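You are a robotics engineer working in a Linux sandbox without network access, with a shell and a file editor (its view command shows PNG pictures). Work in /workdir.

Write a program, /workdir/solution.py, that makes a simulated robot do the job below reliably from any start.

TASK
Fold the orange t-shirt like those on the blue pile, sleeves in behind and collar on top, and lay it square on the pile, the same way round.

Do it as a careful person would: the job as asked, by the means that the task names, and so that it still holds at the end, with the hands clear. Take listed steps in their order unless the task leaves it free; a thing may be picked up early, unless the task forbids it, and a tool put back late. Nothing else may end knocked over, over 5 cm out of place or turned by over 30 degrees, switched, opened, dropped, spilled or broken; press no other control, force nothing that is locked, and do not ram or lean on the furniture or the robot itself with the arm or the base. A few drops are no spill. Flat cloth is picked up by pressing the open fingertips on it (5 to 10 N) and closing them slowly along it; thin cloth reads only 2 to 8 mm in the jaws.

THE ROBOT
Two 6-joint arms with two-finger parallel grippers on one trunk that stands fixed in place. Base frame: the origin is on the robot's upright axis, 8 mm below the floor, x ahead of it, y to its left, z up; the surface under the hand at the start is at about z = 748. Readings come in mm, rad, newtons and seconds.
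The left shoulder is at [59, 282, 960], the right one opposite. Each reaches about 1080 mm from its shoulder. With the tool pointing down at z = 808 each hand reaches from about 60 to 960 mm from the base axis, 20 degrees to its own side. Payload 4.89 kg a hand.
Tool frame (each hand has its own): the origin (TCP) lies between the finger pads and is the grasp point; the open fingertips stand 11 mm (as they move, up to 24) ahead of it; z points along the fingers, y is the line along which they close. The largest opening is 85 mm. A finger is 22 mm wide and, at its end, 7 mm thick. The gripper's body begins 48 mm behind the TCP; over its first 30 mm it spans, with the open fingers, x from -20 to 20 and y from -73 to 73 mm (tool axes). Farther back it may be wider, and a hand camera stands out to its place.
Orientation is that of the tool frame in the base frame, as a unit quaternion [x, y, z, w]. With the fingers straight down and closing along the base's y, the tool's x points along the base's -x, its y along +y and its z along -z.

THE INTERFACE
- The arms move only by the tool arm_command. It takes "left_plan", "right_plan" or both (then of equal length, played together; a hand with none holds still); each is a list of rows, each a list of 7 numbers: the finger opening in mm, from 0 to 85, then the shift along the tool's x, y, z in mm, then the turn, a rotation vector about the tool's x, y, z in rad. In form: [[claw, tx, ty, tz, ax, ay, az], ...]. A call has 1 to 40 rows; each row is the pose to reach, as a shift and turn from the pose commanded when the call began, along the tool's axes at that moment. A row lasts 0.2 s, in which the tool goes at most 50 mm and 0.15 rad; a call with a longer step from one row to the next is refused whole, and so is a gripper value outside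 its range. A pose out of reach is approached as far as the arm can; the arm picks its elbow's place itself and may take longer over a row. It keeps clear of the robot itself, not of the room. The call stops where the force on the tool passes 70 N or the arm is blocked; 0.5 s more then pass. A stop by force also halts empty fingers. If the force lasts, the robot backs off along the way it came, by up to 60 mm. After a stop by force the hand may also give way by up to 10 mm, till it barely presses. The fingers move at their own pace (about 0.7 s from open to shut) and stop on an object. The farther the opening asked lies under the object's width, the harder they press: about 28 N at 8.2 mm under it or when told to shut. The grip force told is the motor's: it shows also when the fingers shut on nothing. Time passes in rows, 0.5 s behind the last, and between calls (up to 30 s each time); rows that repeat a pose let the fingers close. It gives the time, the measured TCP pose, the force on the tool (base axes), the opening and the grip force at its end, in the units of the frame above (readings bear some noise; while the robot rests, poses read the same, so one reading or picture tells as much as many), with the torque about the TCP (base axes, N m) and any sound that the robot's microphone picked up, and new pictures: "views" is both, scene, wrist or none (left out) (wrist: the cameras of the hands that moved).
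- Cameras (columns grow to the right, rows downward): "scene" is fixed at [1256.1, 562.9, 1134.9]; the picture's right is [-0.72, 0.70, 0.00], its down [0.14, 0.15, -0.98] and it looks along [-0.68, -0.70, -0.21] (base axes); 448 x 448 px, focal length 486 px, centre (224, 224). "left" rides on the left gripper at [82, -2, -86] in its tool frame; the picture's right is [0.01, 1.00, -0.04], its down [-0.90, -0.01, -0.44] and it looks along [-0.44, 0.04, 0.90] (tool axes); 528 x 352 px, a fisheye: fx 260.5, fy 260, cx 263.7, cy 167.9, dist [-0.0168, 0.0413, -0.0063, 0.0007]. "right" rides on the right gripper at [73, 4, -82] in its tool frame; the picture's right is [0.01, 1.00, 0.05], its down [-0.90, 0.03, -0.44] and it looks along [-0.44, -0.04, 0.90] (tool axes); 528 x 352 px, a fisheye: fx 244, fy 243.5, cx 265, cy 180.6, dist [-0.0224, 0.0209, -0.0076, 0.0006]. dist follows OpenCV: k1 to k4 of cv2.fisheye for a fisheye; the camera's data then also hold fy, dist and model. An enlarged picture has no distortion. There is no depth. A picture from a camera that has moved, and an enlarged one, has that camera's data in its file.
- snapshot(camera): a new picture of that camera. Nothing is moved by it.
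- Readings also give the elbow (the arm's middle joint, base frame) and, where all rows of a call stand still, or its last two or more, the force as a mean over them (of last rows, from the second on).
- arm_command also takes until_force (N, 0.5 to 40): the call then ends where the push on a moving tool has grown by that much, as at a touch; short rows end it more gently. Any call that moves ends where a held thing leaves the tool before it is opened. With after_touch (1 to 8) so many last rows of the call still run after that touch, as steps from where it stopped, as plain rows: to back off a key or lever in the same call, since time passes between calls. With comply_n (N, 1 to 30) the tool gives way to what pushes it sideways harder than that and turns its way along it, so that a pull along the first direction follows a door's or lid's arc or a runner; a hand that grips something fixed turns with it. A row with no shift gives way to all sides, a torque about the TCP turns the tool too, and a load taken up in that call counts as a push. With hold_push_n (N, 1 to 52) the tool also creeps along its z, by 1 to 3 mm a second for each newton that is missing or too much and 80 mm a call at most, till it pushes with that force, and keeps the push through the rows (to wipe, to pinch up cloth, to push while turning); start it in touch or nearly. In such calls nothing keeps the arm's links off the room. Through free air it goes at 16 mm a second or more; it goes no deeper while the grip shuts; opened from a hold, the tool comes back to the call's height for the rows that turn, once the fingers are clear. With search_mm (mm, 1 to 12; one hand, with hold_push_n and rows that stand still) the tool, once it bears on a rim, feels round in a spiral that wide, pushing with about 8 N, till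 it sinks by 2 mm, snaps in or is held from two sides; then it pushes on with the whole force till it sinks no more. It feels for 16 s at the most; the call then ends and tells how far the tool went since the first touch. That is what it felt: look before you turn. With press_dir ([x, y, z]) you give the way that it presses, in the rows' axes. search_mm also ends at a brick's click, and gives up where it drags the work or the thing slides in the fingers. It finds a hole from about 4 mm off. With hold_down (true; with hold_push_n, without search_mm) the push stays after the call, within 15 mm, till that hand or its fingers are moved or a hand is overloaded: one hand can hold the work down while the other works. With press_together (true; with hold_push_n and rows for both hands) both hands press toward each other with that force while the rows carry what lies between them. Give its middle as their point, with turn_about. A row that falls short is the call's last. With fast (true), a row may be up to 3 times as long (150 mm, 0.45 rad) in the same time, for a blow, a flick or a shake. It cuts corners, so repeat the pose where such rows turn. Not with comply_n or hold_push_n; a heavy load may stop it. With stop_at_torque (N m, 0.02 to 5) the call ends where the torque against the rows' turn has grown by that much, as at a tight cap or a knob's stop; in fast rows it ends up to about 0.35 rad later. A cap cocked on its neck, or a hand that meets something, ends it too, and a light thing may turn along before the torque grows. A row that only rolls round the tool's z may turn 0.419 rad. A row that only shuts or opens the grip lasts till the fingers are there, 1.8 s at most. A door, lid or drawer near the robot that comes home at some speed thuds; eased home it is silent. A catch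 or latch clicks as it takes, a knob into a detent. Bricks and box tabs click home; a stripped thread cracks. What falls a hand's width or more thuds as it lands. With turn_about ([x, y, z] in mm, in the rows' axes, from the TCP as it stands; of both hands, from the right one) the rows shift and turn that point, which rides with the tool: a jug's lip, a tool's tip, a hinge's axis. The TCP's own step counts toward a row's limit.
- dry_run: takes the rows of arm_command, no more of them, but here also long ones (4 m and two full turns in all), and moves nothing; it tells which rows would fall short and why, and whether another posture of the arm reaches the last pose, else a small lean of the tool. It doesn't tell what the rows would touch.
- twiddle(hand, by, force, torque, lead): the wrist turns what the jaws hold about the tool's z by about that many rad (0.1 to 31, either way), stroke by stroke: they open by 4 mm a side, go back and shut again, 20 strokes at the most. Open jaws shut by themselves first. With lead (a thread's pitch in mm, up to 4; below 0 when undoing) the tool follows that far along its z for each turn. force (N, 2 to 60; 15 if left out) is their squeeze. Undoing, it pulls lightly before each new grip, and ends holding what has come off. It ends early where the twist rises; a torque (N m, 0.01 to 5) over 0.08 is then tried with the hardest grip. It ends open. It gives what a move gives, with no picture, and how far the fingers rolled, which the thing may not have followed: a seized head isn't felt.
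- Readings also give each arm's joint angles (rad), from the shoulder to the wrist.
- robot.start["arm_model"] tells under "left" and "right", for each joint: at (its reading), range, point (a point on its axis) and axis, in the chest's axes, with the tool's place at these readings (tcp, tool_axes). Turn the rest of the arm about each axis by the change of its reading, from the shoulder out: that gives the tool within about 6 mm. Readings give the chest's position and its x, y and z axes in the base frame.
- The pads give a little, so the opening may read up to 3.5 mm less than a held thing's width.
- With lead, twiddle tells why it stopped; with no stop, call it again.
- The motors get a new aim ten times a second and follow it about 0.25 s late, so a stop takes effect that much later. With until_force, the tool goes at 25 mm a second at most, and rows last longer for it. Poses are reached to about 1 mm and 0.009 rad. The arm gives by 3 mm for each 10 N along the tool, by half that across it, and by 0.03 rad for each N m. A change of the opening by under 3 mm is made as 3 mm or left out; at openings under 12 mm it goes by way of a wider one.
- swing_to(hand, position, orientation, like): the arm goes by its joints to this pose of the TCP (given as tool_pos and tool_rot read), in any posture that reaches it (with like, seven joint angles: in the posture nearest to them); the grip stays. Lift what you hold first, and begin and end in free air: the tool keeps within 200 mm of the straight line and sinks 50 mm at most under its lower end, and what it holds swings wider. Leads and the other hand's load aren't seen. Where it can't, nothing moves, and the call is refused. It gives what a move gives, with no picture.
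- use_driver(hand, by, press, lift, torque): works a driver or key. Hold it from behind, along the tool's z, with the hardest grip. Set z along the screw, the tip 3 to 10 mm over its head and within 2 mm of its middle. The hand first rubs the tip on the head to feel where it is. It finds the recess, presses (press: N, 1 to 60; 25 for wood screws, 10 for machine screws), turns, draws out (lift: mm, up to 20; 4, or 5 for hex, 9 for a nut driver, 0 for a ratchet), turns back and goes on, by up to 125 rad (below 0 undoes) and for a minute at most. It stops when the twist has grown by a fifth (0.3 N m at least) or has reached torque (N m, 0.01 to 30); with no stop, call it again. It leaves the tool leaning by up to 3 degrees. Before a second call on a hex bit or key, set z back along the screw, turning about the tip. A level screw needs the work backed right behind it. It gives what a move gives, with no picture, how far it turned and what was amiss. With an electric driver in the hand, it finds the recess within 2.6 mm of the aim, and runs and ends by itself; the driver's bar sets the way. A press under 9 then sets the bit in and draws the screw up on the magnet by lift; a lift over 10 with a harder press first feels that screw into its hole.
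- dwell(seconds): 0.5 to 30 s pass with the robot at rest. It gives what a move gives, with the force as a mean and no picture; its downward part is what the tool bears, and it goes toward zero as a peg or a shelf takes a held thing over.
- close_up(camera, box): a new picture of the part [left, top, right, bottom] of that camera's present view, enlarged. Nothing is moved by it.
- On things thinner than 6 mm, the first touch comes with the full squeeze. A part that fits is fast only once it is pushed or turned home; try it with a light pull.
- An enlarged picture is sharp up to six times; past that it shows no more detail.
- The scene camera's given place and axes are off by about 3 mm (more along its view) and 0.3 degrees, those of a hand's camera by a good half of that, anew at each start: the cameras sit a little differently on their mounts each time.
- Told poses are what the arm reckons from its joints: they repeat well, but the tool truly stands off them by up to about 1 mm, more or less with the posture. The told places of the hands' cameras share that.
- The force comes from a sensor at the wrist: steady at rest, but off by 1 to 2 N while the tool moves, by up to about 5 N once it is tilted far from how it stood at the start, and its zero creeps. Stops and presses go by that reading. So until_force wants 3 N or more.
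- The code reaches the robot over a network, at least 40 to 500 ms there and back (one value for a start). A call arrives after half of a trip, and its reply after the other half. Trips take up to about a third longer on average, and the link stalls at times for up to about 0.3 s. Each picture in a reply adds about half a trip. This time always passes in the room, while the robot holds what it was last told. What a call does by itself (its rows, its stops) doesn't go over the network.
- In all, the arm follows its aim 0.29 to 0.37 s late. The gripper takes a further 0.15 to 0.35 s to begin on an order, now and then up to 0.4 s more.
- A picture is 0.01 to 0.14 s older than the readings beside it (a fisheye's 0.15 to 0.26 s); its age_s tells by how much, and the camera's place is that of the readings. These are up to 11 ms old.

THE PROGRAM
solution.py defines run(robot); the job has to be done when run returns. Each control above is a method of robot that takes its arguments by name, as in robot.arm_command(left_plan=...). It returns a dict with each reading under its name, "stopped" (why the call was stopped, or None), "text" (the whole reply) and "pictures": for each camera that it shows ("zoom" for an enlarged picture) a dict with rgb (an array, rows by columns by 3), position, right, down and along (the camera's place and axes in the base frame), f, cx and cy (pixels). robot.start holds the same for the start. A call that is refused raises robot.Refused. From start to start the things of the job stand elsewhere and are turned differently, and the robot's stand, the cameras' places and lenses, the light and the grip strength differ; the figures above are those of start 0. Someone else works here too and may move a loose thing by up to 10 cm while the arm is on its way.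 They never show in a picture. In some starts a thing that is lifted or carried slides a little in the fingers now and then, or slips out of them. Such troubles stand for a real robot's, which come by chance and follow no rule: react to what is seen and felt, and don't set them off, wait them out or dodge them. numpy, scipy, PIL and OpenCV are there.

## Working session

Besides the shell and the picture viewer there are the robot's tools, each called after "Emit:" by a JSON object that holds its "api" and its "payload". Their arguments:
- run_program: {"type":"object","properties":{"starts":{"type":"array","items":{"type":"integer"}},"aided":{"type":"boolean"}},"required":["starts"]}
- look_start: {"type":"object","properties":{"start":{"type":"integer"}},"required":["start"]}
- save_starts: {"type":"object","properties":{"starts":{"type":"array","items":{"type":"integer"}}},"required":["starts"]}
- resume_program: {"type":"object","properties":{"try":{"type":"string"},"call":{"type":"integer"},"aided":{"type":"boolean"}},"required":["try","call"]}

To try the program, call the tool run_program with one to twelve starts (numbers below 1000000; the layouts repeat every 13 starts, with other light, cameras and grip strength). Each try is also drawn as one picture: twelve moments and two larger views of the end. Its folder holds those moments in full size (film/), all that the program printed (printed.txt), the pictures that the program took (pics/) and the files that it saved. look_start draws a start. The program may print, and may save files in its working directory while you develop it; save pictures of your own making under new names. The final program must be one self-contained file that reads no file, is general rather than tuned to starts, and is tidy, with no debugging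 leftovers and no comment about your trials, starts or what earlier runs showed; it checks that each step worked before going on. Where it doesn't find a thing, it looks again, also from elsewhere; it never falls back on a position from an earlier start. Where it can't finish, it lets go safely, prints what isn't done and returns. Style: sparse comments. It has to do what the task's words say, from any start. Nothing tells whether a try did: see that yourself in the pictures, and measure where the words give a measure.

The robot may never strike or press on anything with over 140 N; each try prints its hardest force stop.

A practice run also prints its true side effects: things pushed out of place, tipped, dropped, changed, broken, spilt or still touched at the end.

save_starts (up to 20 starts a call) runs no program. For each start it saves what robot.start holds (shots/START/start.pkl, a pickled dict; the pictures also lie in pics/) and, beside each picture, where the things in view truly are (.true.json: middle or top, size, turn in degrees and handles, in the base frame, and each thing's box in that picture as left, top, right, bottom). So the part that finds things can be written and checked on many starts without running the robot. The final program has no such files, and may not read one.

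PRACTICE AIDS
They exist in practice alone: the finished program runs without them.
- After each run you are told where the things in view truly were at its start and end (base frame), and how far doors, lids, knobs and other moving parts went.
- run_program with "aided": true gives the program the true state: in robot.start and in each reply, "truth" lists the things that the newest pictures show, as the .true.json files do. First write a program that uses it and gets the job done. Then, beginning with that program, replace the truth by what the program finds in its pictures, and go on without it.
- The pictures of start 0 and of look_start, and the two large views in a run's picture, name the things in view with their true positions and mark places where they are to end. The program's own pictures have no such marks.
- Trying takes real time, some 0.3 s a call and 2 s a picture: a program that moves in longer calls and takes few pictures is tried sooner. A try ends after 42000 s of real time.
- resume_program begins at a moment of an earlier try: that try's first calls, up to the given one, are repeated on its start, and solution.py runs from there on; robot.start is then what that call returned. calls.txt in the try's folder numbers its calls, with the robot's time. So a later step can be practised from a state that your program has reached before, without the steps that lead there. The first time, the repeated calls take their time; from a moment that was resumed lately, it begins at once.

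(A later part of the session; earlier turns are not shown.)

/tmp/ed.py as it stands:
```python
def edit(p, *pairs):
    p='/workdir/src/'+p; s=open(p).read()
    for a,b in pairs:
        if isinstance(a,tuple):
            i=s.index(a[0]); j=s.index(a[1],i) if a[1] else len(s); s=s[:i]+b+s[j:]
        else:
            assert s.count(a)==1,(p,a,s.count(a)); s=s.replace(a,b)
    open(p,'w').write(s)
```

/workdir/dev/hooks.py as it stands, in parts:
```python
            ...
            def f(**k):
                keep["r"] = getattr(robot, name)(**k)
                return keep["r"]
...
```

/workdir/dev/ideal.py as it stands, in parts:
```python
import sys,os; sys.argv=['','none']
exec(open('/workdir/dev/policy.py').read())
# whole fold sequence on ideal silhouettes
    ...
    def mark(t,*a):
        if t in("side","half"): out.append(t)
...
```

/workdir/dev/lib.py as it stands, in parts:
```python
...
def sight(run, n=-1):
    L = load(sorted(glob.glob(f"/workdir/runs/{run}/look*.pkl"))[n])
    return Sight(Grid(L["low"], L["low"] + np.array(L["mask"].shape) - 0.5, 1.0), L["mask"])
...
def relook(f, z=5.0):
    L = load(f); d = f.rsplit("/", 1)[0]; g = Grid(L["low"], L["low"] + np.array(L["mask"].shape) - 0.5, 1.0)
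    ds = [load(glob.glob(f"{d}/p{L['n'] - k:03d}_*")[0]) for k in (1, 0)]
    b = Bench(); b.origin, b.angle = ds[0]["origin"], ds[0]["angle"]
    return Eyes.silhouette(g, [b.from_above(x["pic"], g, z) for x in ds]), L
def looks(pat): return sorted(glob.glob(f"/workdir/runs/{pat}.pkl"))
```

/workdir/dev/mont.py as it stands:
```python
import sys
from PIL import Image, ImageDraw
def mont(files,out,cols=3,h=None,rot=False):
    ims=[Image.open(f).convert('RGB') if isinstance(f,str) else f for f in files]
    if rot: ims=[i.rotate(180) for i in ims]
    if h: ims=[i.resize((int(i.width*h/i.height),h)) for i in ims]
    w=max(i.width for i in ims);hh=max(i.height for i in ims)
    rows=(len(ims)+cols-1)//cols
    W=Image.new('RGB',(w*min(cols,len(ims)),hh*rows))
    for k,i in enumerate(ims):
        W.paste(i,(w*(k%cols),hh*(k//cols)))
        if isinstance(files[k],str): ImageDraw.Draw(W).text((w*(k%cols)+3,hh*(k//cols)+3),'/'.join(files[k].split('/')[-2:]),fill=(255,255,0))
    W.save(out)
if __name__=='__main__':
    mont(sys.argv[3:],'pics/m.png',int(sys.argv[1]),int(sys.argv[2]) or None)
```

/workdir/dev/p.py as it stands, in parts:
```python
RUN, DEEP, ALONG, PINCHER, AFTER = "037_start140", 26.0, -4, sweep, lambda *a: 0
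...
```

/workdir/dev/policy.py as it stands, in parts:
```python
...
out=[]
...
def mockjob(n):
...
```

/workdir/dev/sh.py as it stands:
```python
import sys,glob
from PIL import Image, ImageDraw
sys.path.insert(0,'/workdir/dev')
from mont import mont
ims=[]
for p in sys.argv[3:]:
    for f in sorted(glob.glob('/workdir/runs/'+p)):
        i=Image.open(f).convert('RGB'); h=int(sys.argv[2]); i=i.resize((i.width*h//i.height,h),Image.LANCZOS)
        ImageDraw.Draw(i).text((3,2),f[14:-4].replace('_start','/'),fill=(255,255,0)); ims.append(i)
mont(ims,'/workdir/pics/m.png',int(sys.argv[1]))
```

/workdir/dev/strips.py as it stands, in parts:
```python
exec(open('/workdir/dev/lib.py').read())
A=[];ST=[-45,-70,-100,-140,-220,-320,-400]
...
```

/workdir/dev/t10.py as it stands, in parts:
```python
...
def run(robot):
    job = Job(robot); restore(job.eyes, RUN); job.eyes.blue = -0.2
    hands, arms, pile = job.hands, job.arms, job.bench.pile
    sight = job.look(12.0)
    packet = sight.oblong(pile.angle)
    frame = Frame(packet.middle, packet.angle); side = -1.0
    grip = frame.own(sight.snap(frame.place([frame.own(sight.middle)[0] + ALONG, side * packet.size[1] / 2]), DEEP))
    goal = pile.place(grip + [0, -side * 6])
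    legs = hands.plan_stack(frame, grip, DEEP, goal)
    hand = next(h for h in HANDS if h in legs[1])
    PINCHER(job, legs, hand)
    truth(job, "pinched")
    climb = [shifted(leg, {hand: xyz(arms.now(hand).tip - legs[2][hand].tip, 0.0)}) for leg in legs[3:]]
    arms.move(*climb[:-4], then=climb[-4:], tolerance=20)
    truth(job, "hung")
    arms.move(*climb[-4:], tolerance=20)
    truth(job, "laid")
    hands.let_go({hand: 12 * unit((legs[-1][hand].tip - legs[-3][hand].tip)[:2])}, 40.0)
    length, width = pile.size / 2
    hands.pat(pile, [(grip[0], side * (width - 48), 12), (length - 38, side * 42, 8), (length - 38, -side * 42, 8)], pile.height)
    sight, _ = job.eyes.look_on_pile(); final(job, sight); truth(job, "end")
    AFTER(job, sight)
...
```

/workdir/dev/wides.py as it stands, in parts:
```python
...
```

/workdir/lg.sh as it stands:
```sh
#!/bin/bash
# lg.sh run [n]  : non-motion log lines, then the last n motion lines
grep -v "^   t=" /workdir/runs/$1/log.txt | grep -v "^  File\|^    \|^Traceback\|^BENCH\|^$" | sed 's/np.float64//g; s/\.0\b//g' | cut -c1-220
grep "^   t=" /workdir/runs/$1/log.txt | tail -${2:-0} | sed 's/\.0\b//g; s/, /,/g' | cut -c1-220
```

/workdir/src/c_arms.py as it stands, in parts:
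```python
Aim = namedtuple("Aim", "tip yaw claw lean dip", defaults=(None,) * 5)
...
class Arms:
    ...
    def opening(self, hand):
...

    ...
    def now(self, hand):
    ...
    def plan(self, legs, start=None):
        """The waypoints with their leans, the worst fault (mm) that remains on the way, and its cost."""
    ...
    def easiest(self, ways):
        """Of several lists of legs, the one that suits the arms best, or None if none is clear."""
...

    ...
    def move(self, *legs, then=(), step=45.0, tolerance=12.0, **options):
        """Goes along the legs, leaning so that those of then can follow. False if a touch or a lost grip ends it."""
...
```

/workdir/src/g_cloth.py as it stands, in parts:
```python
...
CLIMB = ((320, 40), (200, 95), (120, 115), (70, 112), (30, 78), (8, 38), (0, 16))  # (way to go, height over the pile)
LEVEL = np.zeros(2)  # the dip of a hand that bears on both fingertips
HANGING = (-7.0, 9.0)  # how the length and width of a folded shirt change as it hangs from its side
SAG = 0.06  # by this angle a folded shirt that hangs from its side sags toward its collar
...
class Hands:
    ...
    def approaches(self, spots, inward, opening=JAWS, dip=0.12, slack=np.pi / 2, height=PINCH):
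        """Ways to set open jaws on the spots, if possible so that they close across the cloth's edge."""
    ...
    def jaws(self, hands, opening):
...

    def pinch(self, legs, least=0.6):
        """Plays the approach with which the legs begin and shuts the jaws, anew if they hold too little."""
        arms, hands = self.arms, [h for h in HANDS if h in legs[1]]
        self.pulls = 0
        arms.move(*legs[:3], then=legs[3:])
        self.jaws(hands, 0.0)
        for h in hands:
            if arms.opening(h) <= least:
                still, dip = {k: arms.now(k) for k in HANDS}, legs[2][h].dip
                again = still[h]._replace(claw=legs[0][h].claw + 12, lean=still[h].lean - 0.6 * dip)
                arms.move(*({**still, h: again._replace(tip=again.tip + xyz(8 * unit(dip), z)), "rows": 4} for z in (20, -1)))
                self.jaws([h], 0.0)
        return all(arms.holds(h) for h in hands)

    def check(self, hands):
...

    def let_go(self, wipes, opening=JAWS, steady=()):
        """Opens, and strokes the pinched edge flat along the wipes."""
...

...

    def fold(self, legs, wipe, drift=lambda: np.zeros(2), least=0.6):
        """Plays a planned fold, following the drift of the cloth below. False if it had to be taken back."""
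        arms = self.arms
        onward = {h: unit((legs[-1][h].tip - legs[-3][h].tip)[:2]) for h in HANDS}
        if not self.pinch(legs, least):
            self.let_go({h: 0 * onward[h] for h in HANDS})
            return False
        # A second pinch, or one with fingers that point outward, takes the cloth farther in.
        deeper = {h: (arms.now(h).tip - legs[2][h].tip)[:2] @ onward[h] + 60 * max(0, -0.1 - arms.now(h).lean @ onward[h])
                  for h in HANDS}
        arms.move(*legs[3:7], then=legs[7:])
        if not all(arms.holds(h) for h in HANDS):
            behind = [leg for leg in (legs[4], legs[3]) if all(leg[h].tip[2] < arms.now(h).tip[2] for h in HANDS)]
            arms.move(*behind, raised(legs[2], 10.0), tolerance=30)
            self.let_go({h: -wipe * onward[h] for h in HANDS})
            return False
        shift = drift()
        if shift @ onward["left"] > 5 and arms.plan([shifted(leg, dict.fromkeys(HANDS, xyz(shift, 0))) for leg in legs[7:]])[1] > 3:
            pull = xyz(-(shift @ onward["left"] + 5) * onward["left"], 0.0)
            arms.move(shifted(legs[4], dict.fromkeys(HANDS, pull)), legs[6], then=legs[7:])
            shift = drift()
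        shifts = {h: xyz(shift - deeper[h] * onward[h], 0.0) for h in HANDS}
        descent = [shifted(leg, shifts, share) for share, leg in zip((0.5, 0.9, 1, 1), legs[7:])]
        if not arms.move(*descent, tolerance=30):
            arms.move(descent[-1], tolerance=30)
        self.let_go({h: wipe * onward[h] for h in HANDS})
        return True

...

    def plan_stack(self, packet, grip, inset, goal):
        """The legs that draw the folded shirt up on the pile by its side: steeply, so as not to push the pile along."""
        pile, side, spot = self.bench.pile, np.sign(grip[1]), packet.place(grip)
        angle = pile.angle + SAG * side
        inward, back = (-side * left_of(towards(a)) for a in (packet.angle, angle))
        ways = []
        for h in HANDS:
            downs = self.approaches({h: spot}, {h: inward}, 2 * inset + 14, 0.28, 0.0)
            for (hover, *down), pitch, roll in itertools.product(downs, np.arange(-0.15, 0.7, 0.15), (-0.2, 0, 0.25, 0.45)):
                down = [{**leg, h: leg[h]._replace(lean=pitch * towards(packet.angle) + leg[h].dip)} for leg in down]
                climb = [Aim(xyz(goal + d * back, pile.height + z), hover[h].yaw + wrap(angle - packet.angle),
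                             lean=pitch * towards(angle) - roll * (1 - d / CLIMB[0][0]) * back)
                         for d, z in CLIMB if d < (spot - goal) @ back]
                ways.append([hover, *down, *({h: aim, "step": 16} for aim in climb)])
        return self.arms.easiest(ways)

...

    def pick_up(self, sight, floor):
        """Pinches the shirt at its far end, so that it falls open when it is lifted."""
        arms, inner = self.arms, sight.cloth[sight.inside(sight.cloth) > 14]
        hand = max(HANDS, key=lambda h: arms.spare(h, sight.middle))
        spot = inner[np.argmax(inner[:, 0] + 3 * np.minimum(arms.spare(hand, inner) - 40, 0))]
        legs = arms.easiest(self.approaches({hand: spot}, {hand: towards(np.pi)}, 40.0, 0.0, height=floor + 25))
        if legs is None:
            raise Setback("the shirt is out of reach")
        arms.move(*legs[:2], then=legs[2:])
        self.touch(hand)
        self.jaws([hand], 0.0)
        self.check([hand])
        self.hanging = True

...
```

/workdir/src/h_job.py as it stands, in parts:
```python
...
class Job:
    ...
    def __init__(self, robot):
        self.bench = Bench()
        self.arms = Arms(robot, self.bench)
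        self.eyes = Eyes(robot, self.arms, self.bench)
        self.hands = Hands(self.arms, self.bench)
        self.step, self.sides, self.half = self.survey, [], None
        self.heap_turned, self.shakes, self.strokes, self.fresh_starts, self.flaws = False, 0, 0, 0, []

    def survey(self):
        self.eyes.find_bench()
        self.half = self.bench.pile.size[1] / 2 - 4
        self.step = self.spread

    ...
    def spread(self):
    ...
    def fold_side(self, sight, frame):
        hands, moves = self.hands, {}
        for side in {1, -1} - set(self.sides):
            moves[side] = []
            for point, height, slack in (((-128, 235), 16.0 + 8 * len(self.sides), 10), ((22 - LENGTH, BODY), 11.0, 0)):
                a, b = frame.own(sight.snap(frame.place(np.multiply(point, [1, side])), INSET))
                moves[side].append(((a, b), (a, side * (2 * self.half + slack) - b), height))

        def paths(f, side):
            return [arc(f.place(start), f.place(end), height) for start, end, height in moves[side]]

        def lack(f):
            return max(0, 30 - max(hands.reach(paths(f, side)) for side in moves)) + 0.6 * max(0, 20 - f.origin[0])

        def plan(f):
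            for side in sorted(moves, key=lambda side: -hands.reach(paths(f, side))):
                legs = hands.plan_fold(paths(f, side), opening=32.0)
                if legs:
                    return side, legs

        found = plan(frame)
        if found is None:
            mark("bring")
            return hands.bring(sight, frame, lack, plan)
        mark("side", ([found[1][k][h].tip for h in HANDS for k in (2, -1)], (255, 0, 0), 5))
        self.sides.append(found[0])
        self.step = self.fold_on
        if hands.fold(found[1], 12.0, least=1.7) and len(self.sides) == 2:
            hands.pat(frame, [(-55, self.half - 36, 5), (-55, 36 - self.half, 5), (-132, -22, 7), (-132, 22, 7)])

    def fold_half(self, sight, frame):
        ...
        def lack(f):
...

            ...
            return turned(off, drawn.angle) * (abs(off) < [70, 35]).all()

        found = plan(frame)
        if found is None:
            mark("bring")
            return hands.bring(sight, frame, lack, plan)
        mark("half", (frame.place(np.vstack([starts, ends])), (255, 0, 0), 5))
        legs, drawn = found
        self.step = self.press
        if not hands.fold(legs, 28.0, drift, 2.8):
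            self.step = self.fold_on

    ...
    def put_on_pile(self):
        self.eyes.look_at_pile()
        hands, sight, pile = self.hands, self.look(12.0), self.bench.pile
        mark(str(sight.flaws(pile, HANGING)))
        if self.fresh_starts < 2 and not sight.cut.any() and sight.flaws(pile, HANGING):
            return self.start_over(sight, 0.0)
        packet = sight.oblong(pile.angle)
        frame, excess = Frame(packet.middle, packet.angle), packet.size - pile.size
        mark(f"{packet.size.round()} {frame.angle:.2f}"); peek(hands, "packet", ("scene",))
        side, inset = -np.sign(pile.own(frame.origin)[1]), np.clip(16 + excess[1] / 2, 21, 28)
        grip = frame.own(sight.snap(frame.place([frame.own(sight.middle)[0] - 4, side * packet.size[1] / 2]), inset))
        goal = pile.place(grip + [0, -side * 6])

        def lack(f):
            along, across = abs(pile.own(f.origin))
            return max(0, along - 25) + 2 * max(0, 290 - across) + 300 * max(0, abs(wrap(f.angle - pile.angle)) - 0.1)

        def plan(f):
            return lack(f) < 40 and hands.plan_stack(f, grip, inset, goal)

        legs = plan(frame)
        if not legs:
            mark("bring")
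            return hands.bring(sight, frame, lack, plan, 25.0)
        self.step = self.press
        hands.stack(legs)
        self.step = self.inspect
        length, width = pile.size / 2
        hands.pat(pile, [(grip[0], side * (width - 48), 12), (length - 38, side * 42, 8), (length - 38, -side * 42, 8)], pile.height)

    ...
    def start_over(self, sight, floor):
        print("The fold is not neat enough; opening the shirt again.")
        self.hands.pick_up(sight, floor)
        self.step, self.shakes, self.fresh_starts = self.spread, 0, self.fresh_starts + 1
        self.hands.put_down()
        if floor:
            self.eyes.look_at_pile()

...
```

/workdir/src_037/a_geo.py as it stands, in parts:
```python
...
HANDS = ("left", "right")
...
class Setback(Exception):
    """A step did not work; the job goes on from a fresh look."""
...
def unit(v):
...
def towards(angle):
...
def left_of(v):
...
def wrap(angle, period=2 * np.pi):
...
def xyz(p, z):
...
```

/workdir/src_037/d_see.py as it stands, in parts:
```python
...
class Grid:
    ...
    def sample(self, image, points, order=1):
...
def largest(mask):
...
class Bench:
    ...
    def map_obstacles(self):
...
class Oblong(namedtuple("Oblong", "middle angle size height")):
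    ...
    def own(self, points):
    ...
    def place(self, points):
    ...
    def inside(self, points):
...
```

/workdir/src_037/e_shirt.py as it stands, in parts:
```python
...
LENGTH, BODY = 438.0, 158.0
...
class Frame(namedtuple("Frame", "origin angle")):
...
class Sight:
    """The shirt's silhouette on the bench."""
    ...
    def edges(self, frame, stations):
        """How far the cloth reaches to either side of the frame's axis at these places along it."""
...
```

```bash
cd /workdir/dev; python3 - <<'E'
from ed import edit
edit('g_cloth.py',
('HANGING = (-7.0, 9.0)','HANGING = (-4.0, 8.0)'),
(('    def plan_stack(self','    def pick_up(self'),'''    def plan_stack(self, packet, edge, bite):
        """The legs that draw the folded shirt up on the pile by that place of its edge: steeply, so as not to push the pile."""
        pile, side = self.bench.pile, np.sign(edge[1])
        spot, goal = packet.place(edge - [0, side * (bite / 2 - 4)]), pile.place(edge - [0, side * (bite - 12)])
        angle = pile.angle + SAG * side
        inward, back = (-side * left_of(towards(a)) for a in (packet.angle, angle))
        ways = []
        for h in HANDS:
            downs = self.approaches({h: spot}, {h: inward}, bite + 8, 0.27, 0.0)
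            for (hover, *down), pitch, roll in itertools.product(downs, np.arange(-0.15, 0.7, 0.15), (-0.2, 0, 0.25, 0.45)):
                down = [{**leg, h: leg[h]._replace(lean=pitch * towards(packet.angle) + leg[h].dip)} for leg in down]
                climb = [Aim(xyz(goal + d * back, pile.height + z), hover[h].yaw + wrap(angle - packet.angle),
                             lean=pitch * towards(angle) - roll * (1 - d / CLIMB[0][0]) * back)
                         for d, z in CLIMB if d < (spot - goal) @ back]
                ways.append([hover, *down, *({h: aim, "step": 16} for aim in climb)])
        return self.arms.easiest(ways)

    def sweep(self, hand, inward):
        """Shuts the jaws while the inner finger stays in its place, so that it pins the layers and does not drag them."""
        still = {h: self.arms.now(h) for h in HANDS}
        start = still[hand]
        way, claws = xyz((start.claw / 2 - 4) * inward, 0.0), [*np.linspace(start.claw, 14, 4)[1:], 0.0, 0.0]
        self.arms.move(*({**still, hand: start._replace(tip=start.tip + share * way, claw=claw)}
                         for share, claw in zip(np.linspace(0.04, 1, 5), claws)), tolerance=30)
        self.jaws([hand], 0.0)

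    def stack(self, legs, least):
        arms, hand = self.arms, next(h for h in HANDS if h in legs[1])
        arms.move(*legs[:3], then=legs[3:])
        self.sweep(hand, unit(legs[2][hand].dip))
        if arms.opening(hand) < least:
            self.let_go({hand: -12 * unit(legs[2][hand].dip)}, 40.0)
            raise Setback("the pinch has missed some of the layers")
        arms.move(*legs[3:-5], then=legs[-5:], tolerance=20)
        self.check([hand])
        arms.move(*legs[-5:], tolerance=20)
        self.check([hand])
        self.let_go({hand: 12 * unit((legs[-1][hand].tip - legs[-3][hand].tip)[:2])}, 40.0)

'''),
('''    def fold(self, legs, wipe, drift=lambda: np.zeros(2), least=0.6):
        """Plays a planned fold, following the drift of the cloth below. False if it had to be taken back."""
''','''    def fold(self, legs, wipe, least, doubled=0.0, drift=lambda: np.zeros(2)):
        """Plays a planned fold, following the drift of the cloth below. False if it had to be taken back."""
'''),
('''        # A second pinch, or one with fingers that point outward, takes the cloth farther in.
        deeper = {h: (arms.now(h).tip - legs[2][h].tip)[:2] @ onward[h] + 60 * max(0, -0.1 - arms.now(h).lean @ onward[h])
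                  for h in HANDS}
''','''        # A second pinch, one with fingers that point outward, or one that doubles the cloth takes it farther in.
        deeper = {h: (arms.now(h).tip - legs[2][h].tip)[:2] @ onward[h] + 60 * max(0, -0.1 - arms.now(h).lean @ onward[h])
                  + doubled * np.clip(arms.opening(h) - 2.8, -0.5, 0.5) for h in HANDS}
'''))
edit('h_job.py',
('self.bench.pile.size[1] / 2 - 4','self.bench.pile.size[1] / 2 - 1'),
('((22 - LENGTH, BODY), 11.0, 0))','((22 - LENGTH, BODY), 11.0, -8))'),
('hands.fold(found[1], 12.0, least=1.7)','hands.fold(found[1], 12.0, 1.7, doubled=12.0)'),
('hands.fold(legs, 28.0, drift, 2.8)','hands.fold(legs, 28.0, 2.8, drift=drift)'),
('''        self.heap_turned, self.shakes, self.strokes, self.fresh_starts, self.flaws = False, 0, 0, 0, []
''','''        self.heap_turned, self.flaws = False, []
        self.shakes = self.strokes = self.lifts = self.fresh_starts = 0
'''),
(('''        frame, excess = Frame(packet.middle''','''        mark(f"{packet.size.round()} {frame'''),'''        frame = Frame(packet.middle, packet.angle)
'''),
(('''        side, inset = -np.sign''','''        def lack(f):
            along'''),'''        side, along = -np.sign(pile.own(frame.origin)[1]), frame.own(sight.middle)[0] - 4
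        edge = np.array([along, side * sight.edges(frame, along + np.arange(-12, 13, 6))[side].max()])

'''),
('''            along, across = abs(pile.own(f.origin))
            return max(0, along - 25) + 2 * max(0, 290 - across)''','''            ahead, aside = abs(pile.own(f.origin))
            return max(0, ahead - 25) + 2 * max(0, 290 - aside)'''),
('hands.plan_stack(f, grip, inset, goal)','hands.plan_stack(f, edge, 33.0 + 10 * min(self.lifts, 1))'),
('''        self.step = self.press
        hands.stack(legs)
''','''        self.step, self.lifts = self.press, self.lifts + 1
        hands.stack(legs, 4.4 if self.lifts < 3 else 0.6)
'''),
('[(grip[0], side * (width - 48), 12)','[(along, side * (width - 48), 12)'),
('self.step, self.shakes, self.fresh_starts = self.spread, 0, self.fresh_starts + 1','self.step, self.shakes, self.lifts, self.fresh_starts = self.spread, 0, 0, self.fresh_starts + 1'),
)
E
cd ..; ./lg.sh 037_start118 | cut -c1-170 | awk '!/^PEEK/' | sed 's/lane.*//; s/MARK //; s/area [0-9]* //' | tr '\n' '|' | sed 's/|LOOK/\nLOOK/g' | tail -22; echo; cat runs/037_start144/printed.txt | cut -c1-120;  ./lg.sh 037_start144 | cut -c1-170 | awk '!/^PEEK/' | sed 's/lane.*//; s/MARK //; s/area [0-9]* //' | tr '\n' '|' | sed 's/|LOOK/\nLOOK/g' | tail -22
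```

```text
LOOK 36 open 0.48 top 40 |[0,0,6,8,11][(93.5),(79.5)]|half|drift [-28.  -4.]
LOOK 42 open 0.26 top 41 |[229. 197.] 0.20 0.87
LOOK 47 open 0.26 top 40 |[]|[230. 197.] 0.20|FINAL far/left [ 4. 12.] near/right [ 0. 18.] size [221. 215.] turn -3 top 41|['it is too large']
LOOK 55 open 0.27 top 49 |m=0.22 h=0.17 s=0.29 n=0.00 t=-204|hold 0
LOOK 59 open 0.53 top 43 |m=0.26 h=0.00 s=0.94 n=0.21 t=-159|hold 0
LOOK 63 open 0.6 top 41 |m=0.29 h=0.91 s=0.10 n=0.00 t=-139|hold 0
LOOK 67 open 0.52 top 37 |m=0.25 h=0.00 s=1.00 n=0.14 t=-169|hold 0
LOOK 71 open 0.64 top 33 |m=0.43 h=0.88 s=0.42 n=0.00 t=-131|hold 1
LOOK 75 open 0.64 top 31 |m=0.38 h=0.86 s=0.44 n=0.00 t=-129|hold 1
LOOK 79 open 0.64 top 28 |m=0.39 h=0.87 s=0.42 n=0.00 t=-127|hold 1
LOOK 83 open 0.65 top 27 |m=0.44 h=0.89 s=0.44 n=0.00 t=-124|hold 1
LOOK 87 open 0.66 top 21 |m=0.44 h=0.87 s=0.46 n=0.00 t=-121|hold 1
LOOK 91 open 0.66 top 21 |m=0.39 h=0.86 s=0.42 n=0.00 t=-118|hold 1
LOOK 95 open 0.68 top 20 |m=0.41 h=0.87 s=0.50 n=0.00 t=-114|hold 1
LOOK 99 open 0.67 top 21 |m=0.39 h=0.87 s=0.42 n=0.00 t=-118|hold 1
LOOK 103 open 0.68 top 21 |m=0.42 h=0.86 s=0.49 n=0.00 t=-117|hold 1
LOOK 107 open 0.68 top 21 |m=0.45 h=0.88 s=0.50 n=0.00 t=-111|hold 1
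LOOK 111 open 0.69 top 21 |m=0.54 h=0.91 s=0.50 n=0.00 t=-109|hold 1
LOOK 115 open 0.69 top 22 |m=0.53 h=0.88 s=0.50 n=0.00 t=-110|hold 1
LOOK 119 open 0.69 top 21 |m=0.43 h=0.88 s=0.50 n=0.00 t=-115|hold 1
LOOK 123 open 0.69 top 21 |m=0.42 h=0.87 s=0.50 n=0.00 t=-114|hold 1
LOOK 127 open 0.69 top 21 |m=0.45 h=0.87 s=0.50 n=0.00 t=-113|hold 1|RuntimeError: dev time cap|
Setback: the arms have no clear way, by 19 mm
Setback: the arms have no clear way, by 25 mm
FINAL far/left [-13.  12.] near/right [ 6. 12.] size [215. 203.] turn 4 top 39
Done: the folded shirt lies square on the pile.
LAYOUT 1 None
LOOK 12 open 0.24 top 73 |m=0.18 h=0.00 s=0.50 n=0.16 t=-196
LOOK 16 open 0.26 top 54 |m=0.18 h=0.00 s=0.50 n=0.14 t=-252|hold 0
LOOK 20 open 0.78 top 27 |m=0.33 h=0.79 s=0.50 n=0.09 t=-41|hold 1
LOOK 24 open 0.78 top 27 |m=0.34 h=0.78 s=0.50 n=0.07 t=-41|hold 1
LOOK 28 open 0.78 top 27 |m=0.34 h=0.81 s=0.50 n=0.08 t=-41|hold 1
LOOK 32 open 0.86 top 25 |m=0.64 h=0.85 s=0.92 n=0.07 t=-1|smooth
LOOK 36 open 0.9 top 23 |m=0.71 h=1.00 s=0.77 n=0.10 t=8|side
LOOK 40 open 0.73 top 42 |[8,6,1,-4,-8][(90.5)]|bring
LOOK 44 open 0.74 top 33 |[8,6,4,0,-5][(113.5)]|side
LOOK 48 open 0.5 top 42 |[5,1,-5,-14,-21][(109.5),(92.5)]|half|drift [-30.   4.]
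LOOK 54 open 0.26 top 44 |[227. 197.] 0.09 0.86
LOOK 59 open 0.26 top 37 |[]|[222. 193.] 0.09|FINAL far/left [-13.  12.] near/right [ 6. 12.] size [215. 203.] turn 4 top 39|[]|
```

```bash
cd /workdir; cat > mv.sh <<'E'
#!/bin/bash
# mv.sh RUN 'start pattern' n : compact log lines after a pattern
grep "$2" -A$3 /workdir/runs/$1/log.txt | head -$(($3+1)) | sed -E 's/real=[0-9]* //; s/ e=[0-9.]*//g; s/ F=\[[^]]*\]//g; s/, /,/g; s/([0-9]{2,})\.[0-9]\b/\1/g; s/\.0\b//g; s/\b0\././g; s/^ *//; s/area [0-9]* //' | cut -c1-150
E
cat > st.sh <<'E'
#!/bin/bash
# st.sh RUN : one line per look
/workdir/lg.sh $1 | cut -c1-150 | awk '!/^PEEK/' | sed 's/lane.*//; s/MARK //; s/area [0-9]* //; s/open 0//; s/=0\././g' | tr '\n' '|' | sed 's/|LOOK /\n/g'; echo
E
chmod +x mv.sh st.sh; ./mv.sh 037_start144 "LOOK 20 " 9; ./mv.sh 037_start118 "LOOK 71 " 16 | grep -v "n=9\|n=10"; cat dev/policy.py; python3 dev/wides.py 037_start118 55 83 && echo ok
```

```text
LOOK 20 open .78 top 27 lane 20 [[122,162,2],[52,-72,12],[280,-237,4],[357,150,7],[432,-77,9]]
MARK m=.33 h=.79 s=.50 n=.09 t=-41
MARK hold 1
t=143 n=25 l: [139,148,.5] y=-1.89 ln=[.29,.28] o=26 r: [55,-71,.5] y=1.25 ln=[.11,-.04] o=26 
t=144 n=1 l: [139,148,.5] y=-1.89 ln=[.29,.28] o=0 r: [55,-71,.5] y=1.25 ln=[.11,-.04] o=2.5 
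t=146 n=1 l: [139,148,.5] y=-1.89 ln=[.29,.28] o=40 r: [55,-71,.5] y=1.25 ln=[.11,-.04] o=40 
t=148 n=4 l: [138,148,90] y=-1.89 ln=[.31,.31] o=40 r: [55,-72,90] y=1.25 ln=[-0,-0] o=40 
t=153 n=17 l: [-50,150,530] y=-.00 ln=[.34,-0] o=85 r: [39,-150,530] y=-.00 ln=[.26,0] o=85 
LOOK 24 open .78 top 27 lane 18 [[120,164,1],[50,-78,13],[280,-237,4],[357,150,7],[431,-79,9]]
MARK m=.34 h=.78 s=.50 n=.07 t=-41
LOOK 71 open .64 top 33 lane 20 [[207,250,4],[29,22,1],[214,-190,9],[202,-38,1],[399,-139,13]]
MARK m=.43 h=.88 s=.42 n=.00 t=-131
MARK hold 1
t=653 n=27 l: [-597,275,329] y=1.25 ln=[0,-0] o=85 r: [372,-146,28] y=3.22 ln=[0,0] o=50 
t=658 n=7 l: [-597,275,328] y=1.25 ln=[0,-0] o=85 r: [406,-182,119] y=3.22 ln=[0,-0] o=50 
t=664 n=25 l: [-49,149,529] y=-.00 ln=[.34,-0] o=85 r: [39,-149,529] y=-.00 ln=[.27,-0] o=85 
LOOK 75 open .64 top 31 lane 20 [[235,225,4],[55,5,1],[228,-202,8],[214,-53,1],[427,-169,13]]
MARK m=.38 h=.86 s=.44 n=.00 t=-129
MARK hold 1
t=677 n=27 l: [-597,275,329] y=1.25 ln=[0,0] o=85 r: [369,-182,28] y=3.18 ln=[0,0] o=50 
t=682 n=6 l: [-597,274,329] y=1.25 ln=[0,0] o=85 r: [383,-202,119] y=3.18 ln=[0,-0] o=50 
t=689 n=25 l: [-50,150,530] y=-.00 ln=[.34,0] o=85 r: [40,-150,530] y=.00 ln=[.26,0] o=85 
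LOOK 79 open .64 top 28 lane 20 [[245,214,4],[63,-8,1],[240,-223,9],[222,-65,1],[434,-181,13]]
MARK m=.39 h=.87 s=.42 n=.00 t=-127
MARK hold 1
exec(open('/workdir/dev/lib.py').read())
import time,traceback
out=[]
def mark(t,*a): out.append(t.strip())
def peek(*a): pass
Hands.touch=lambda s,h: 3.0
for name in ("swivel","slide","lay_out","fold","stack","pat"):
    def w(name,f): 
        def g(s,*a,**k): out.append(name); return f(s,*a,**k)
        return g
    setattr(Hands,name,w(name,getattr(Hands,name)))
def mockjob(n):
    b,arms,eyes=mock(n); j=Job(arms.robot); j.bench,j.arms,j.eyes,j.hands=b,arms,eyes,Hands(arms,b); j.half=87.; j.shakes=2; return j
for f in looks(sys.argv[1]):
    s,L=relook(f); j=mockjob(int(f.split("start")[1].split("/")[0])%13); j.eyes.look=lambda *a:s; j.heap_turned=L["n"]>12
    j.bench.clutter=ndimage.binary_opening(j.bench.clutter,iterations=6); j.bench.map_obstacles()
    out[:]=[f[23:-4]]; t=time.time()
    try: j.spread()
    except Exception as e: out.append(repr(e)+str([t.name for t in traceback.extract_tb(e.__traceback__)[2:]]))
    print(*out,round(time.time()-t))
ok
```

View /workdir/pics/m.png

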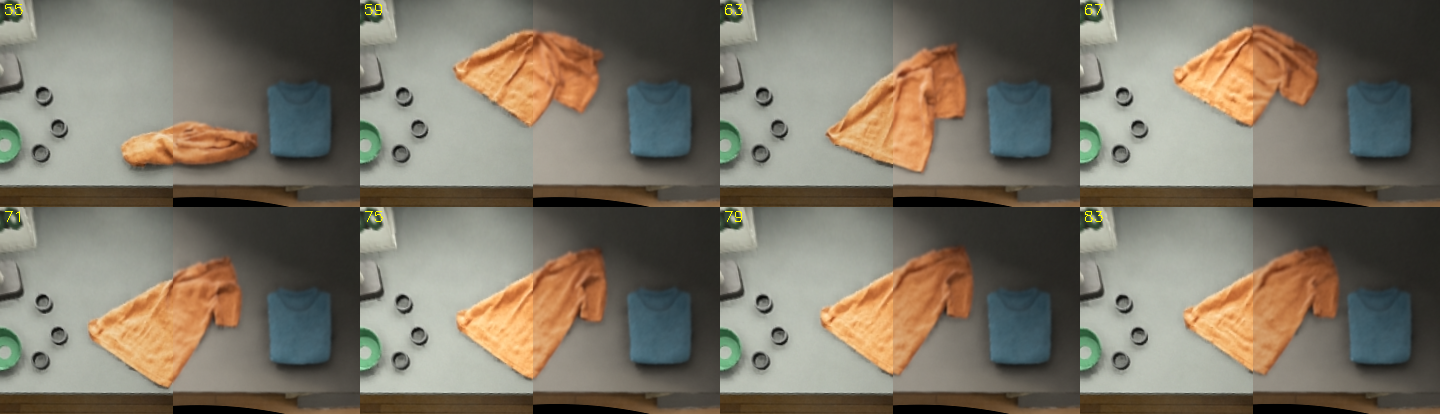

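```bash
cd /workdir/dev; python3 - <<'E'
from ed import edit
edit('g_cloth.py',
(('''                still, dip = {k: arms.now(k)''','''                self.jaws([h], 0.0)
        return all'''),'''                still, dip = {k: arms.now(k) for k in HANDS}, legs[2][h].dip
                tip, yaw, _, lean, _ = still[h]
                tries = [[{**still, h: Aim(tip + xyz(8 * k * unit(dip), z + 1.5 * k), yaw, legs[0][h].claw + 12, lean - 0.6 * k * dip),
                           "rows": 4} for z in (20, -2.5)] for k in (1.0, 0.5, 0.0)]
                arms.move(*next((again for again in tries if arms.plan(again)[1] < 8), tries[-1]), tolerance=20)
'''))
E
cd ..; sed -n 40,80p dev/lib.py; cat > dev/pulls.py <<'E'
exec(open('/workdir/dev/policy.py').read().split("for f in looks")[0])
last={}
_ps=Hands.plan_slide
def ps(s,spots,before,after,*a):
    last.update(b=before,a=after,n=len(spots)); return _ps(s,spots,before,after,*a)
Hands.plan_slide=ps
for f in looks(sys.argv[1]):
    s,L=relook(f); j=mockjob(int(f.split("start")[1].split("/")[0])%13); j.heap_turned=True; j.eyes.look=lambda *a:s
    j.bench.clutter=ndimage.binary_opening(j.bench.clutter,iterations=6); j.bench.map_obstacles()
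    nl=[None]; res=[f[23:-4]]
    for it in range(8):
        out[:]=[]; t=time.time()
        try: j.spread()
        except Exception as e: res.append(repr(e)); break
        res.append(' '.join(out[1:])+f' {time.time()-t:.0f}s')
        if 'slide' not in out or 'smooth' in out: break
        b,a=last['b'],last['a']; a=Frame(b.origin+0.8*(a.origin-b.origin),0.8*a.angle); res.append(f"{last['n']}h{(a.origin-b.origin).round()}{a.angle:.2f}")
        src=b.place(a.own(s.grid.points))
        s=Sight(s.grid,largest((s.inside(src)>0)&(s.grid.points[...,0]>6)),[(np.stack([s.grid.sample(v[0][...,c],src) for c in range(3)],-1),v[1]) for v in s.views])
    print(*res,sep=' | ',flush=True)
E
timeout 560 python3 dev/pulls.py '037_start118/look071*,037_start139/look055*,037_start134/look111*,037_start118/look059*'
```

```text
    for p in pts:
        r = [arms.postures(h, p[h])[1:] for h in HANDS]
        o = max(0, -5 - arms.gaps(*[x[0].reshape(-1, 3).astype(np.float32) for x in r])[0, 0])
        if o + r[0][1] + r[1][1] > 1: print("  ", *[f"{h[0]} {p[h].tip.round()} y={p[h].yaw:.1f} {p[h].lean.round(2)} f={x[1][0]:.0f}" for h, x in zip(HANDS, r)], "ov", round(o))
BASES = {0:(-691,487,-524,-336),1:(-843,-9,-289,-641),2:(-319,479,-744,-245),3:(-437,466,-587,-360),4:(-573,465,-489,-370),5:(-664,445,-448,-367),6:(-567,316,-450,-516),7:(-485,435,-577,-400),8:(-455,503,-605,-323),9:(-331,359,-749,-370),10:(-679,418,-512,-405),11:(-538,545,-479,-293),12:(-644,523,-502,-305)}
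class Mock(Dummy):
    def arm_command(s, **k):
        r = dict(s.arms.reply, stopped=None, text=""); s.rows = getattr(s, "rows", 0) + 3 + max(len(k.get(h + "_plan", [])) for h in HANDS)
        for h in HANDS:
            p, q = s.arms.sent[h]
            if h + "_plan" in k:
                row = k[h + "_plan"][-1]; p, q = p + q.apply(row[1:4]), q * Rot.from_rotvec(row[4:]); r[h + "_opening"] = max(row[0], 3)
            r[h + "_tool_pos"], r[h + "_tool_rot"], r[h + "_ft_force"] = p, q.as_quat(), [0, 0, 0]
        return r
def mock(n):
    fs = [f for f in sorted(glob.glob("/workdir/runs/*/bench.pkl")) if int(f.split("start")[1].split("/")[0]) % 13 == n]
    if fs: b, _ = setup(fs[-1].split("/")[-2])
    else:
        l, r = np.array(BASES[n], float).reshape(2, 2); b = Bench(); b.angle = np.pi / 2 - bearing(l - r)
        b.origin = xyz(BASE["left"][:2] - turned(l, b.angle), 748.0); b.pile = Oblong(np.array([195., -380]), 0.0, np.array([221., 183]), 40.0); b.end = -623.
        b.clutter = (norm(b.grid.points - [90, 370]) < 28) | (norm(b.grid.points - [210, 340]) < 28) | (norm(b.grid.points - [210, 520]) < 90); b.map_obstacles()
    robot = Mock(); arms = robot.arms = Arms(robot, b); eyes = Eyes(robot, arms, b)
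    eyes.posts = {h: eyes.post(h, np.array([40.0, 150 * SIDE[h], 530.0]), 560) for h in HANDS}; put(arms, eyes.posts)
    return b, arms, eyes
def synth(loop):
    g = Grid((-10, -450), (610, 450), 1.0); return Sight(g, filled(g, loop) & (g.points[..., 0] > 6))
def sight(run, n=-1):
    L = load(sorted(glob.glob(f"/workdir/runs/{run}/look*.pkl"))[n])
    return Sight(Grid(L["low"], L["low"] + np.array(L["mask"].shape) - 0.5, 1.0), L["mask"])
def rescan(run, upto=None):
    b, arms = setup(run); eyes = Eyes(None, arms, b); arms.move = lambda *a, **k: True
    for f in sorted(glob.glob(f"/workdir/runs/{run}/look*.pkl"))[:upto]:
        n = load(f)["n"]; ps = {h: load(glob.glob(f"/workdir/runs/{run}/p{n - 3 + k:03d}_*")[0])["pic"] for k, h in enumerate(HANDS)}
        eyes.picture = lambda h: ps[h]; eyes.scan()
    return b, ps
def mapim(b, ps, label, px=600):
    im = np.mean([b.from_above(p, b.grid, 0.0)[0] * (0.5 + 0.5 * b.from_above(p, b.grid, 0.0)[1][..., None]) for p in ps.values()], 0)
    im[b.clutter & ~ndimage.binary_erosion(b.clutter, iterations=2)] = (255, 0, 0)
    return draw(im, b.grid, [], label, px)
def relook(f, z=5.0):
    L = load(f); d = f.rsplit("/", 1)[0]; g = Grid(L["low"], L["low"] + np.array(L["mask"].shape) - 0.5, 1.0)
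```

```bash
cd /workdir; sed -n 81,100p dev/lib.py; time timeout 200 python3 dev/pulls.py '037_start118/look071'
```

```text
    ds = [load(glob.glob(f"{d}/p{L['n'] - k:03d}_*")[0]) for k in (1, 0)]
    b = Bench(); b.origin, b.angle = ds[0]["origin"], ds[0]["angle"]
    return Eyes.silhouette(g, [b.from_above(x["pic"], g, z) for x in ds]), L
def looks(pat): return sorted(glob.glob(f"/workdir/runs/{pat}.pkl"))
118/look071 | hold 1 slide 1s | 1h[ 37. -47.]0.12 | hold 1 lay_out 1s
real	0m2.820s
user	0m4.006s
sys	0m0.060s
```

```bash
cd /workdir; for p in 037_start139/look055 037_start134/look111 037_start118/look059 037_start118/look063 037_start142/look059 037_start139/look051 037_start142/look067 037_start118/look083; do timeout 200 python3 dev/pulls.py $p; done; timeout 400 python3 dev/ideal.py 2>&1 | cut -c1-160
```

```text
139/look055 | hold 1 slide 1s | 2h[-74.  31.]-0.10 | hold 1 slide 1s | 2h[-28. -28.]-0.05 | hold 1 slide 1s | 1h[42. 43.]-0.06 | hold 1 lay_out 1s
134/look111 | swivel slide 1s | 2h[ 3. -2.]-0.88 | swivel slide 0s | 2h[ 0. -0.]-0.88 | hold 1 slide 1s | 2h[37. 15.]0.00 | hold 1 lay_out 1s
118/look059 | hold 0 slide 1s | 1h[-140.   -1.]0.26 | hold 0 lay_out 1s
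118/look063 | hold 0 lay_out 1s
142/look059 | hold 0 slide 1s | 1h[-5. 60.]0.00 | hold 0 lay_out 1s
139/look051 | hold 0 slide 1s | 1h[-17. -78.]0.00 | hold 0 lay_out 1s
142/look067 | hold 1 slide 1s | 2h[-120.    0.]0.00 | hold 1 lay_out 1s
118/look083 | hold 1 slide 1s | 2h[ 0. 20.]0.03 | hold 1 slide 1s | 1h[-37.  16.]0.08 | hold 1 slide 1s | 1h[ 39. -46.]0.12 | hold 1 lay_out 1s
0 50.0 2h[  6. 110.]-4 side TypeError("fold() got an unexpected keyword argument 'doubled'")['spread', 'fold_side'] 2
1 14.0 side TypeError("fold() got an unexpected keyword argument 'doubled'")['spread', 'fold_side'] 1
2 54.0 side TypeError("fold() got an unexpected keyword argument 'doubled'")['spread', 'fold_side'] 1
3 36.0 side TypeError("fold() got an unexpected keyword argument 'doubled'")['spread', 'fold_side'] 1
4 50.0 side TypeError("fold() got an unexpected keyword argument 'doubled'")['spread', 'fold_side'] 1
5 -28.0 side TypeError("fold() got an unexpected keyword argument 'doubled'")['spread', 'fold_side'] 1
6 10.0 side TypeError("fold() got an unexpected keyword argument 'doubled'")['spread', 'fold_side'] 0
7 -4.0 side TypeError("fold() got an unexpected keyword argument 'doubled'")['spread', 'fold_side'] 0
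8 58.0 side TypeError("fold() got an unexpected keyword argument 'doubled'")['spread', 'fold_side'] 0
9 46.0 side TypeError("fold() got an unexpected keyword argument 'doubled'")['spread', 'fold_side'] 0
10 76.0 side TypeError("fold() got an unexpected keyword argument 'doubled'")['spread', 'fold_side'] 1
11 48.0 side TypeError("fold() got an unexpected keyword argument 'doubled'")['spread', 'fold_side'] 1
12 -18.0 2h[ 27. 110.]-7 side TypeError("fold() got an unexpected keyword argument 'doubled'")['spread', 'fold_side'] 2
```

```bash
cd /workdir; grep -n "def fold\|def stack" dev/ideal.py | cut -c1-150
```

```text
18:    def fold(legs,w,dr=None,least=0):
23:    def stack(legs):
```

```bash
cd /workdir; sed -n 18,26p dev/ideal.py | cut -c1-200; sed -i 's/def fold(legs,w,dr=None,least=0)/def fold(legs,w,least=0,doubled=0,drift=None)/; s/def stack(legs):/def stack(legs,least):/' dev/ideal.py; sed -i '19,22s/\bdr\b/drift/g; 19,22s/(legs,w)/(legs,w,0.6)/; 23,26s/(legs)/(legs,0.6)/' dev/ideal.py; timeout 400 python3 dev/ideal.py 2>&1 | cut -c1-160
```

```text
    def fold(legs,w,dr=None,least=0):
        of(legs,w); out.pop()
        if dr:
            st["half"]=True; d=(legs[-1]["left"].tip-legs[2]["left"].tip)[:2]; d=d-391*unit(d); st["f"]=st["f"]._replace(origin=st["f"].origin+d); out.append(round(norm(d)))
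        return True
    def stack(legs):
        h=[h for h in HANDS if h in legs[1]][0]; P=j.arms.plan(legs)[0][-len(legs)+2:]; l=np.array([p[h].lean for p in P]); out.append(f"stack {l.min(0).round(1)}{l.max(0).round(1)}")
    j.hands.stack=stack
    j.hands.fold=fold; j.step=j.spread; j.inspect=lambda:None; ez=j.arms.easiest; j.arms.easiest=lambda w:(lambda r:(r is None and sys._getframe(2).f_code.co_name=="pat" and out.append("NO"),r)[1])(ez
0 50.0 2h[  6. 110.]-4 side 2h[  6. -65.]-4 side pat 1h[ 31. -69.]-4 half 288 pat 1h[-195.   -8.]-4 TypeError("'float' object is not subscriptable")['put_on_pil
1 14.0 side 2h[ 25. -61.]0 side pat half 288 pat 1h[-189.  -63.]0 TypeError("'float' object is not subscriptable")['put_on_pile', 'stack', 'plan', 'waypoints'] 
2 54.0 side side pat half 213 pat TypeError("'float' object is not subscriptable")['put_on_pile', 'stack', 'plan', 'waypoints'] 6
3 36.0 side 2h[ 25. 161.]0 side pat half 168 pat TypeError("'float' object is not subscriptable")['put_on_pile', 'stack', 'plan', 'waypoints'] 7
4 50.0 side 2h[ 25. -75.]0 side pat half 168 pat 1h[-167.  -31.]0 TypeError("'float' object is not subscriptable")['put_on_pile', 'stack', 'plan', 'waypoints'] 
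5 -28.0 side 2h[25. 22.]0 side pat half 168 pat TypeError("'float' object is not subscriptable")['put_on_pile', 'stack', 'plan', 'waypoints'] 6
6 10.0 side 2h[ 9. 42.]4 side pat 2h[32. 52.]4 half 168 pat TypeError("'float' object is not subscriptable")['put_on_pile', 'stack', 'plan', 'waypoints'] 10
7 -4.0 side 2h[ 25. 171.]0 side pat half 168 pat TypeError("'float' object is not subscriptable")['put_on_pile', 'stack', 'plan', 'waypoints'] 8
8 58.0 side 2h[ 25. 233.]0 side pat half 168 pat TypeError("'float' object is not subscriptable")['put_on_pile', 'stack', 'plan', 'waypoints'] 8
9 46.0 side 2h[  25. -104.]0 side pat half 213 pat 1h[-149.  -40.]0 TypeError("'float' object is not subscriptable")['put_on_pile', 'stack', 'plan', 'waypoints'
10 76.0 side 2h[ 25. -99.]0 side pat half 273 pat 1h[-155.  -16.]0 TypeError("'float' object is not subscriptable")['put_on_pile', 'stack', 'plan', 'waypoints']
11 48.0 side side pat half 168 pat TypeError("'float' object is not subscriptable")['put_on_pile', 'stack', 'plan', 'waypoints'] 7
12 -18.0 2h[ 27. 110.]-7 side 2h[ 27. -65.]-7 side pat half 258 pat 1h[-186.  -81.]-2 TypeError("'float' object is not subscriptable")['put_on_pile', 'stack', '
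```

```bash
cd /workdir; sed -i 's/plan(legs,0.6)/plan(legs)/' dev/ideal.py; for s in 118 130 134 137 142; do echo == $s; ./mv.sh 037_start$s "^FINAL" 8 | tail -6 | sed -E 's/l: .* r: /r: /' ; done; echo; ./mv.sh 037_start139 "forced" 6 | tail -5 | sed -E 's/ r: .*//'
```

```text
== 118
t=433 n=26 r: [285,-327,45] y=-1.57 ln=[-.01,-.24] o=40 
t=434 n=1 r: [285,-327,44] y=-1.57 ln=[-.01,-.24] o=2.1 
t=437 n=9 r: [285,-327,330] y=-1.57 ln=[.05,-.19] o=2.1 
t=446 n=40 r: [130,-118,180] y=-1.57 ln=[0,0] o=2.1 
t=449 n=8 r: [130,-230,15] y=-1.57 ln=[0,0] o=2.1 
t=451 n=1 r: [130,-230,15] y=-1.57 ln=[0,0] o=40 
== 130
t=441 n=26 r: [287,-409,49] y=-1.57 ln=[-0,-0] o=40 
t=443 n=1 r: [286,-409,49] y=-1.57 ln=[-0,-0] o=.8 
t=446 n=9 r: [286,-409,330] y=-1.57 ln=[0,0] o=.8 
t=455 n=40 r: [130,-88,180] y=-1.57 ln=[0,0] o=.8 
t=457 n=8 r: [130,-200,15] y=-1.57 ln=[0,0] o=.8 
t=459 n=1 r: [130,-200,15] y=-1.57 ln=[0,0] o=40 
== 134
t=753 n=26 r: [294,-375,48] y=-1.57 ln=[-.01,-0] o=40 
t=754 n=1 r: [294,-375,48] y=-1.57 ln=[-0,-0] o=2.3 
t=757 n=9 r: [294,-375,330] y=-1.57 ln=[0,0] o=2.3 
t=766 n=40 r: [130,-86,180] y=-1.57 ln=[0,0] o=2.3 
t=768 n=8 r: [130,-198,15] y=-1.57 ln=[0,0] o=2.3 
t=770 n=1 r: [130,-198,15] y=-1.57 ln=[0,0] o=40 
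== 137
t=399 n=26 r: [283,-468,46] y=-1.57 ln=[-0,0] o=40 
t=405 n=1 r: [283,-468,46] y=-1.57 ln=[-0,-0] o=.8 
t=407 n=9 r: [283,-468,330] y=-1.57 ln=[.26,-.06] o=.8 
t=416 n=40 r: [130,-92,234] y=-1.57 ln=[.08,.02] o=.8 
t=420 n=11 r: [130,-254,15] y=-1.57 ln=[0,0] o=.8 
t=422 n=1 r: [130,-254,15] y=-1.57 ln=[0,0] o=40 
== 142
t=489 n=26 r: [286,-453,48] y=-1.57 ln=[-0,-0] o=40 
t=496 n=1 r: [286,-453,48] y=-1.57 ln=[-0,-0] o=4 
t=498 n=9 r: [286,-453,330] y=-1.57 ln=[0,0] o=3.5 
t=508 n=40 r: [130,-162,180] y=-1.57 ln=[0,0] o=3.5 
t=510 n=8 r: [130,-274,15] y=-1.57 ln=[0,0] o=3.5 
t=512 n=1 r: [130,-274,15] y=-1.57 ln=[0,0] o=39 

t=361 n=16 l: [279,-132,3.9] y=-1.57 ln=[-0,0] o=39
t=362 n=1 l: [279,-132,3.9] y=-1.57 ln=[-0,0] o=4.3
t=365 n=9 l: [279,-132,330] y=-1.57 ln=[0,0] o=4
t=374 n=40 l: [130,233,126] y=-1.57 ln=[0,0] o=4
t=376 n=5 l: [130,296,15] y=-1.57 ln=[0,0] o=4
```

```bash
cd /workdir; for s in 130 137; do cut -c1-110 runs/037_start$s/printed.txt; ./st.sh 037_start$s | cut -c1-150 | sed -n '8,15p'; done
```

```text
FINAL far/left [ 4. 25.] near/right [ 2. 18.] size [225. 225.] turn 7 top 40
The fold is not neat enough; opening the shirt again.
Setback: the blue pile is not to be seen
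Setback: the shirt has come to lie on the pile
FINAL far/left [14. 24.] near/right [ 0. 18.] size [227. 225.] turn 7 top 40
The fold is not neat enough; opening the shirt again.
Setback: the right hand holds no cloth
Setback: the shirt has come to lie on the pile
FINAL far/left [10. 24.] near/right [ 0. 18.] size [226. 223.] turn 7 top 40
The fold is not neat enough; opening the shirt again.
FINAL far/left [7. 5.] near/right [ 6. 16.] size [231. 204.] turn -0 top 39
Done: the folded shirt lies square on the pile.
36 .71 top 23 |[5,4,4,3,0][(99.5)]|side
40 .49 top 59 |[-5,-9,-11,-15,-19][(96.5),(91.5)]|half|drift [-25.  13.]
46 .26 top 43 |[233. 197.] -0.03 0.87
51 .27 top 39 |[]|[239. 197.] -0.02|FINAL far/left [ 4. 25.] near/right [ 2. 18.] size [225. 225.] turn 7 top 40|['it is too large', 'it is not in lin
59 .31 top 81 |FINAL far/left [14. 24.] near/right [ 0. 18.] size [227. 225.] turn 7 top 40|['it is too large']
66 .31 top 81 |FINAL far/left [10. 24.] near/right [ 0. 18.] size [226. 223.] turn 7 top 40|['it is too large']
74 .39 top 53 |m.24 h.24 s.36 n.00 t=-169|hold 0
78 .56 top 37 |m.35 h.27 s.40 n.00 t=-112|hold 0
FINAL far/left [0. 1.] near/right [7. 6.] size [222. 194.] turn 3 top 43
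The fold is not neat enough; opening the shirt again.
Setback: the blue pile is not to be seen
Setback: the shirt has come to lie on the pile
FINAL far/left [2. 1.] near/right [7. 7.] size [224. 193.] turn 3 top 42
The fold is not neat enough; opening the shirt again.
FINAL far/left [0. 6.] near/right [6. 3.] size [220. 195.] turn 4 top 43
Done: the folded shirt lies square on the pile.
36 .45 top 34 |[-10,-19,-25,-23,-27][(113.5),(64.5)]|half|drift [-22.  -2.]
42 .23 top 45 |[229. 174.] 0.12 0.86
47 .24 top 41 |[]|[233. 171.] 0.12|FINAL far/left [0. 1.] near/right [7. 6.] size [222. 194.] turn 3 top 43|['its collar is off the middle', 'forced']
55 .26 top 81 |FINAL far/left [2. 1.] near/right [7. 7.] size [224. 193.] turn 3 top 42|['its collar is off the middle']
63 .32 top 49 |m.23 h.10 s.19 n.00 t=-191|hold 0
67 .54 top 33 |m.50 h.77 s.50 n.00 t=-170|hold 1
71 .87 top 27 |m.70 h.85 s=1.00 n.11 t=9|side
75 .64 top 37 |[-13,-14,-15,-18,-23][(68.5)]|bring
```

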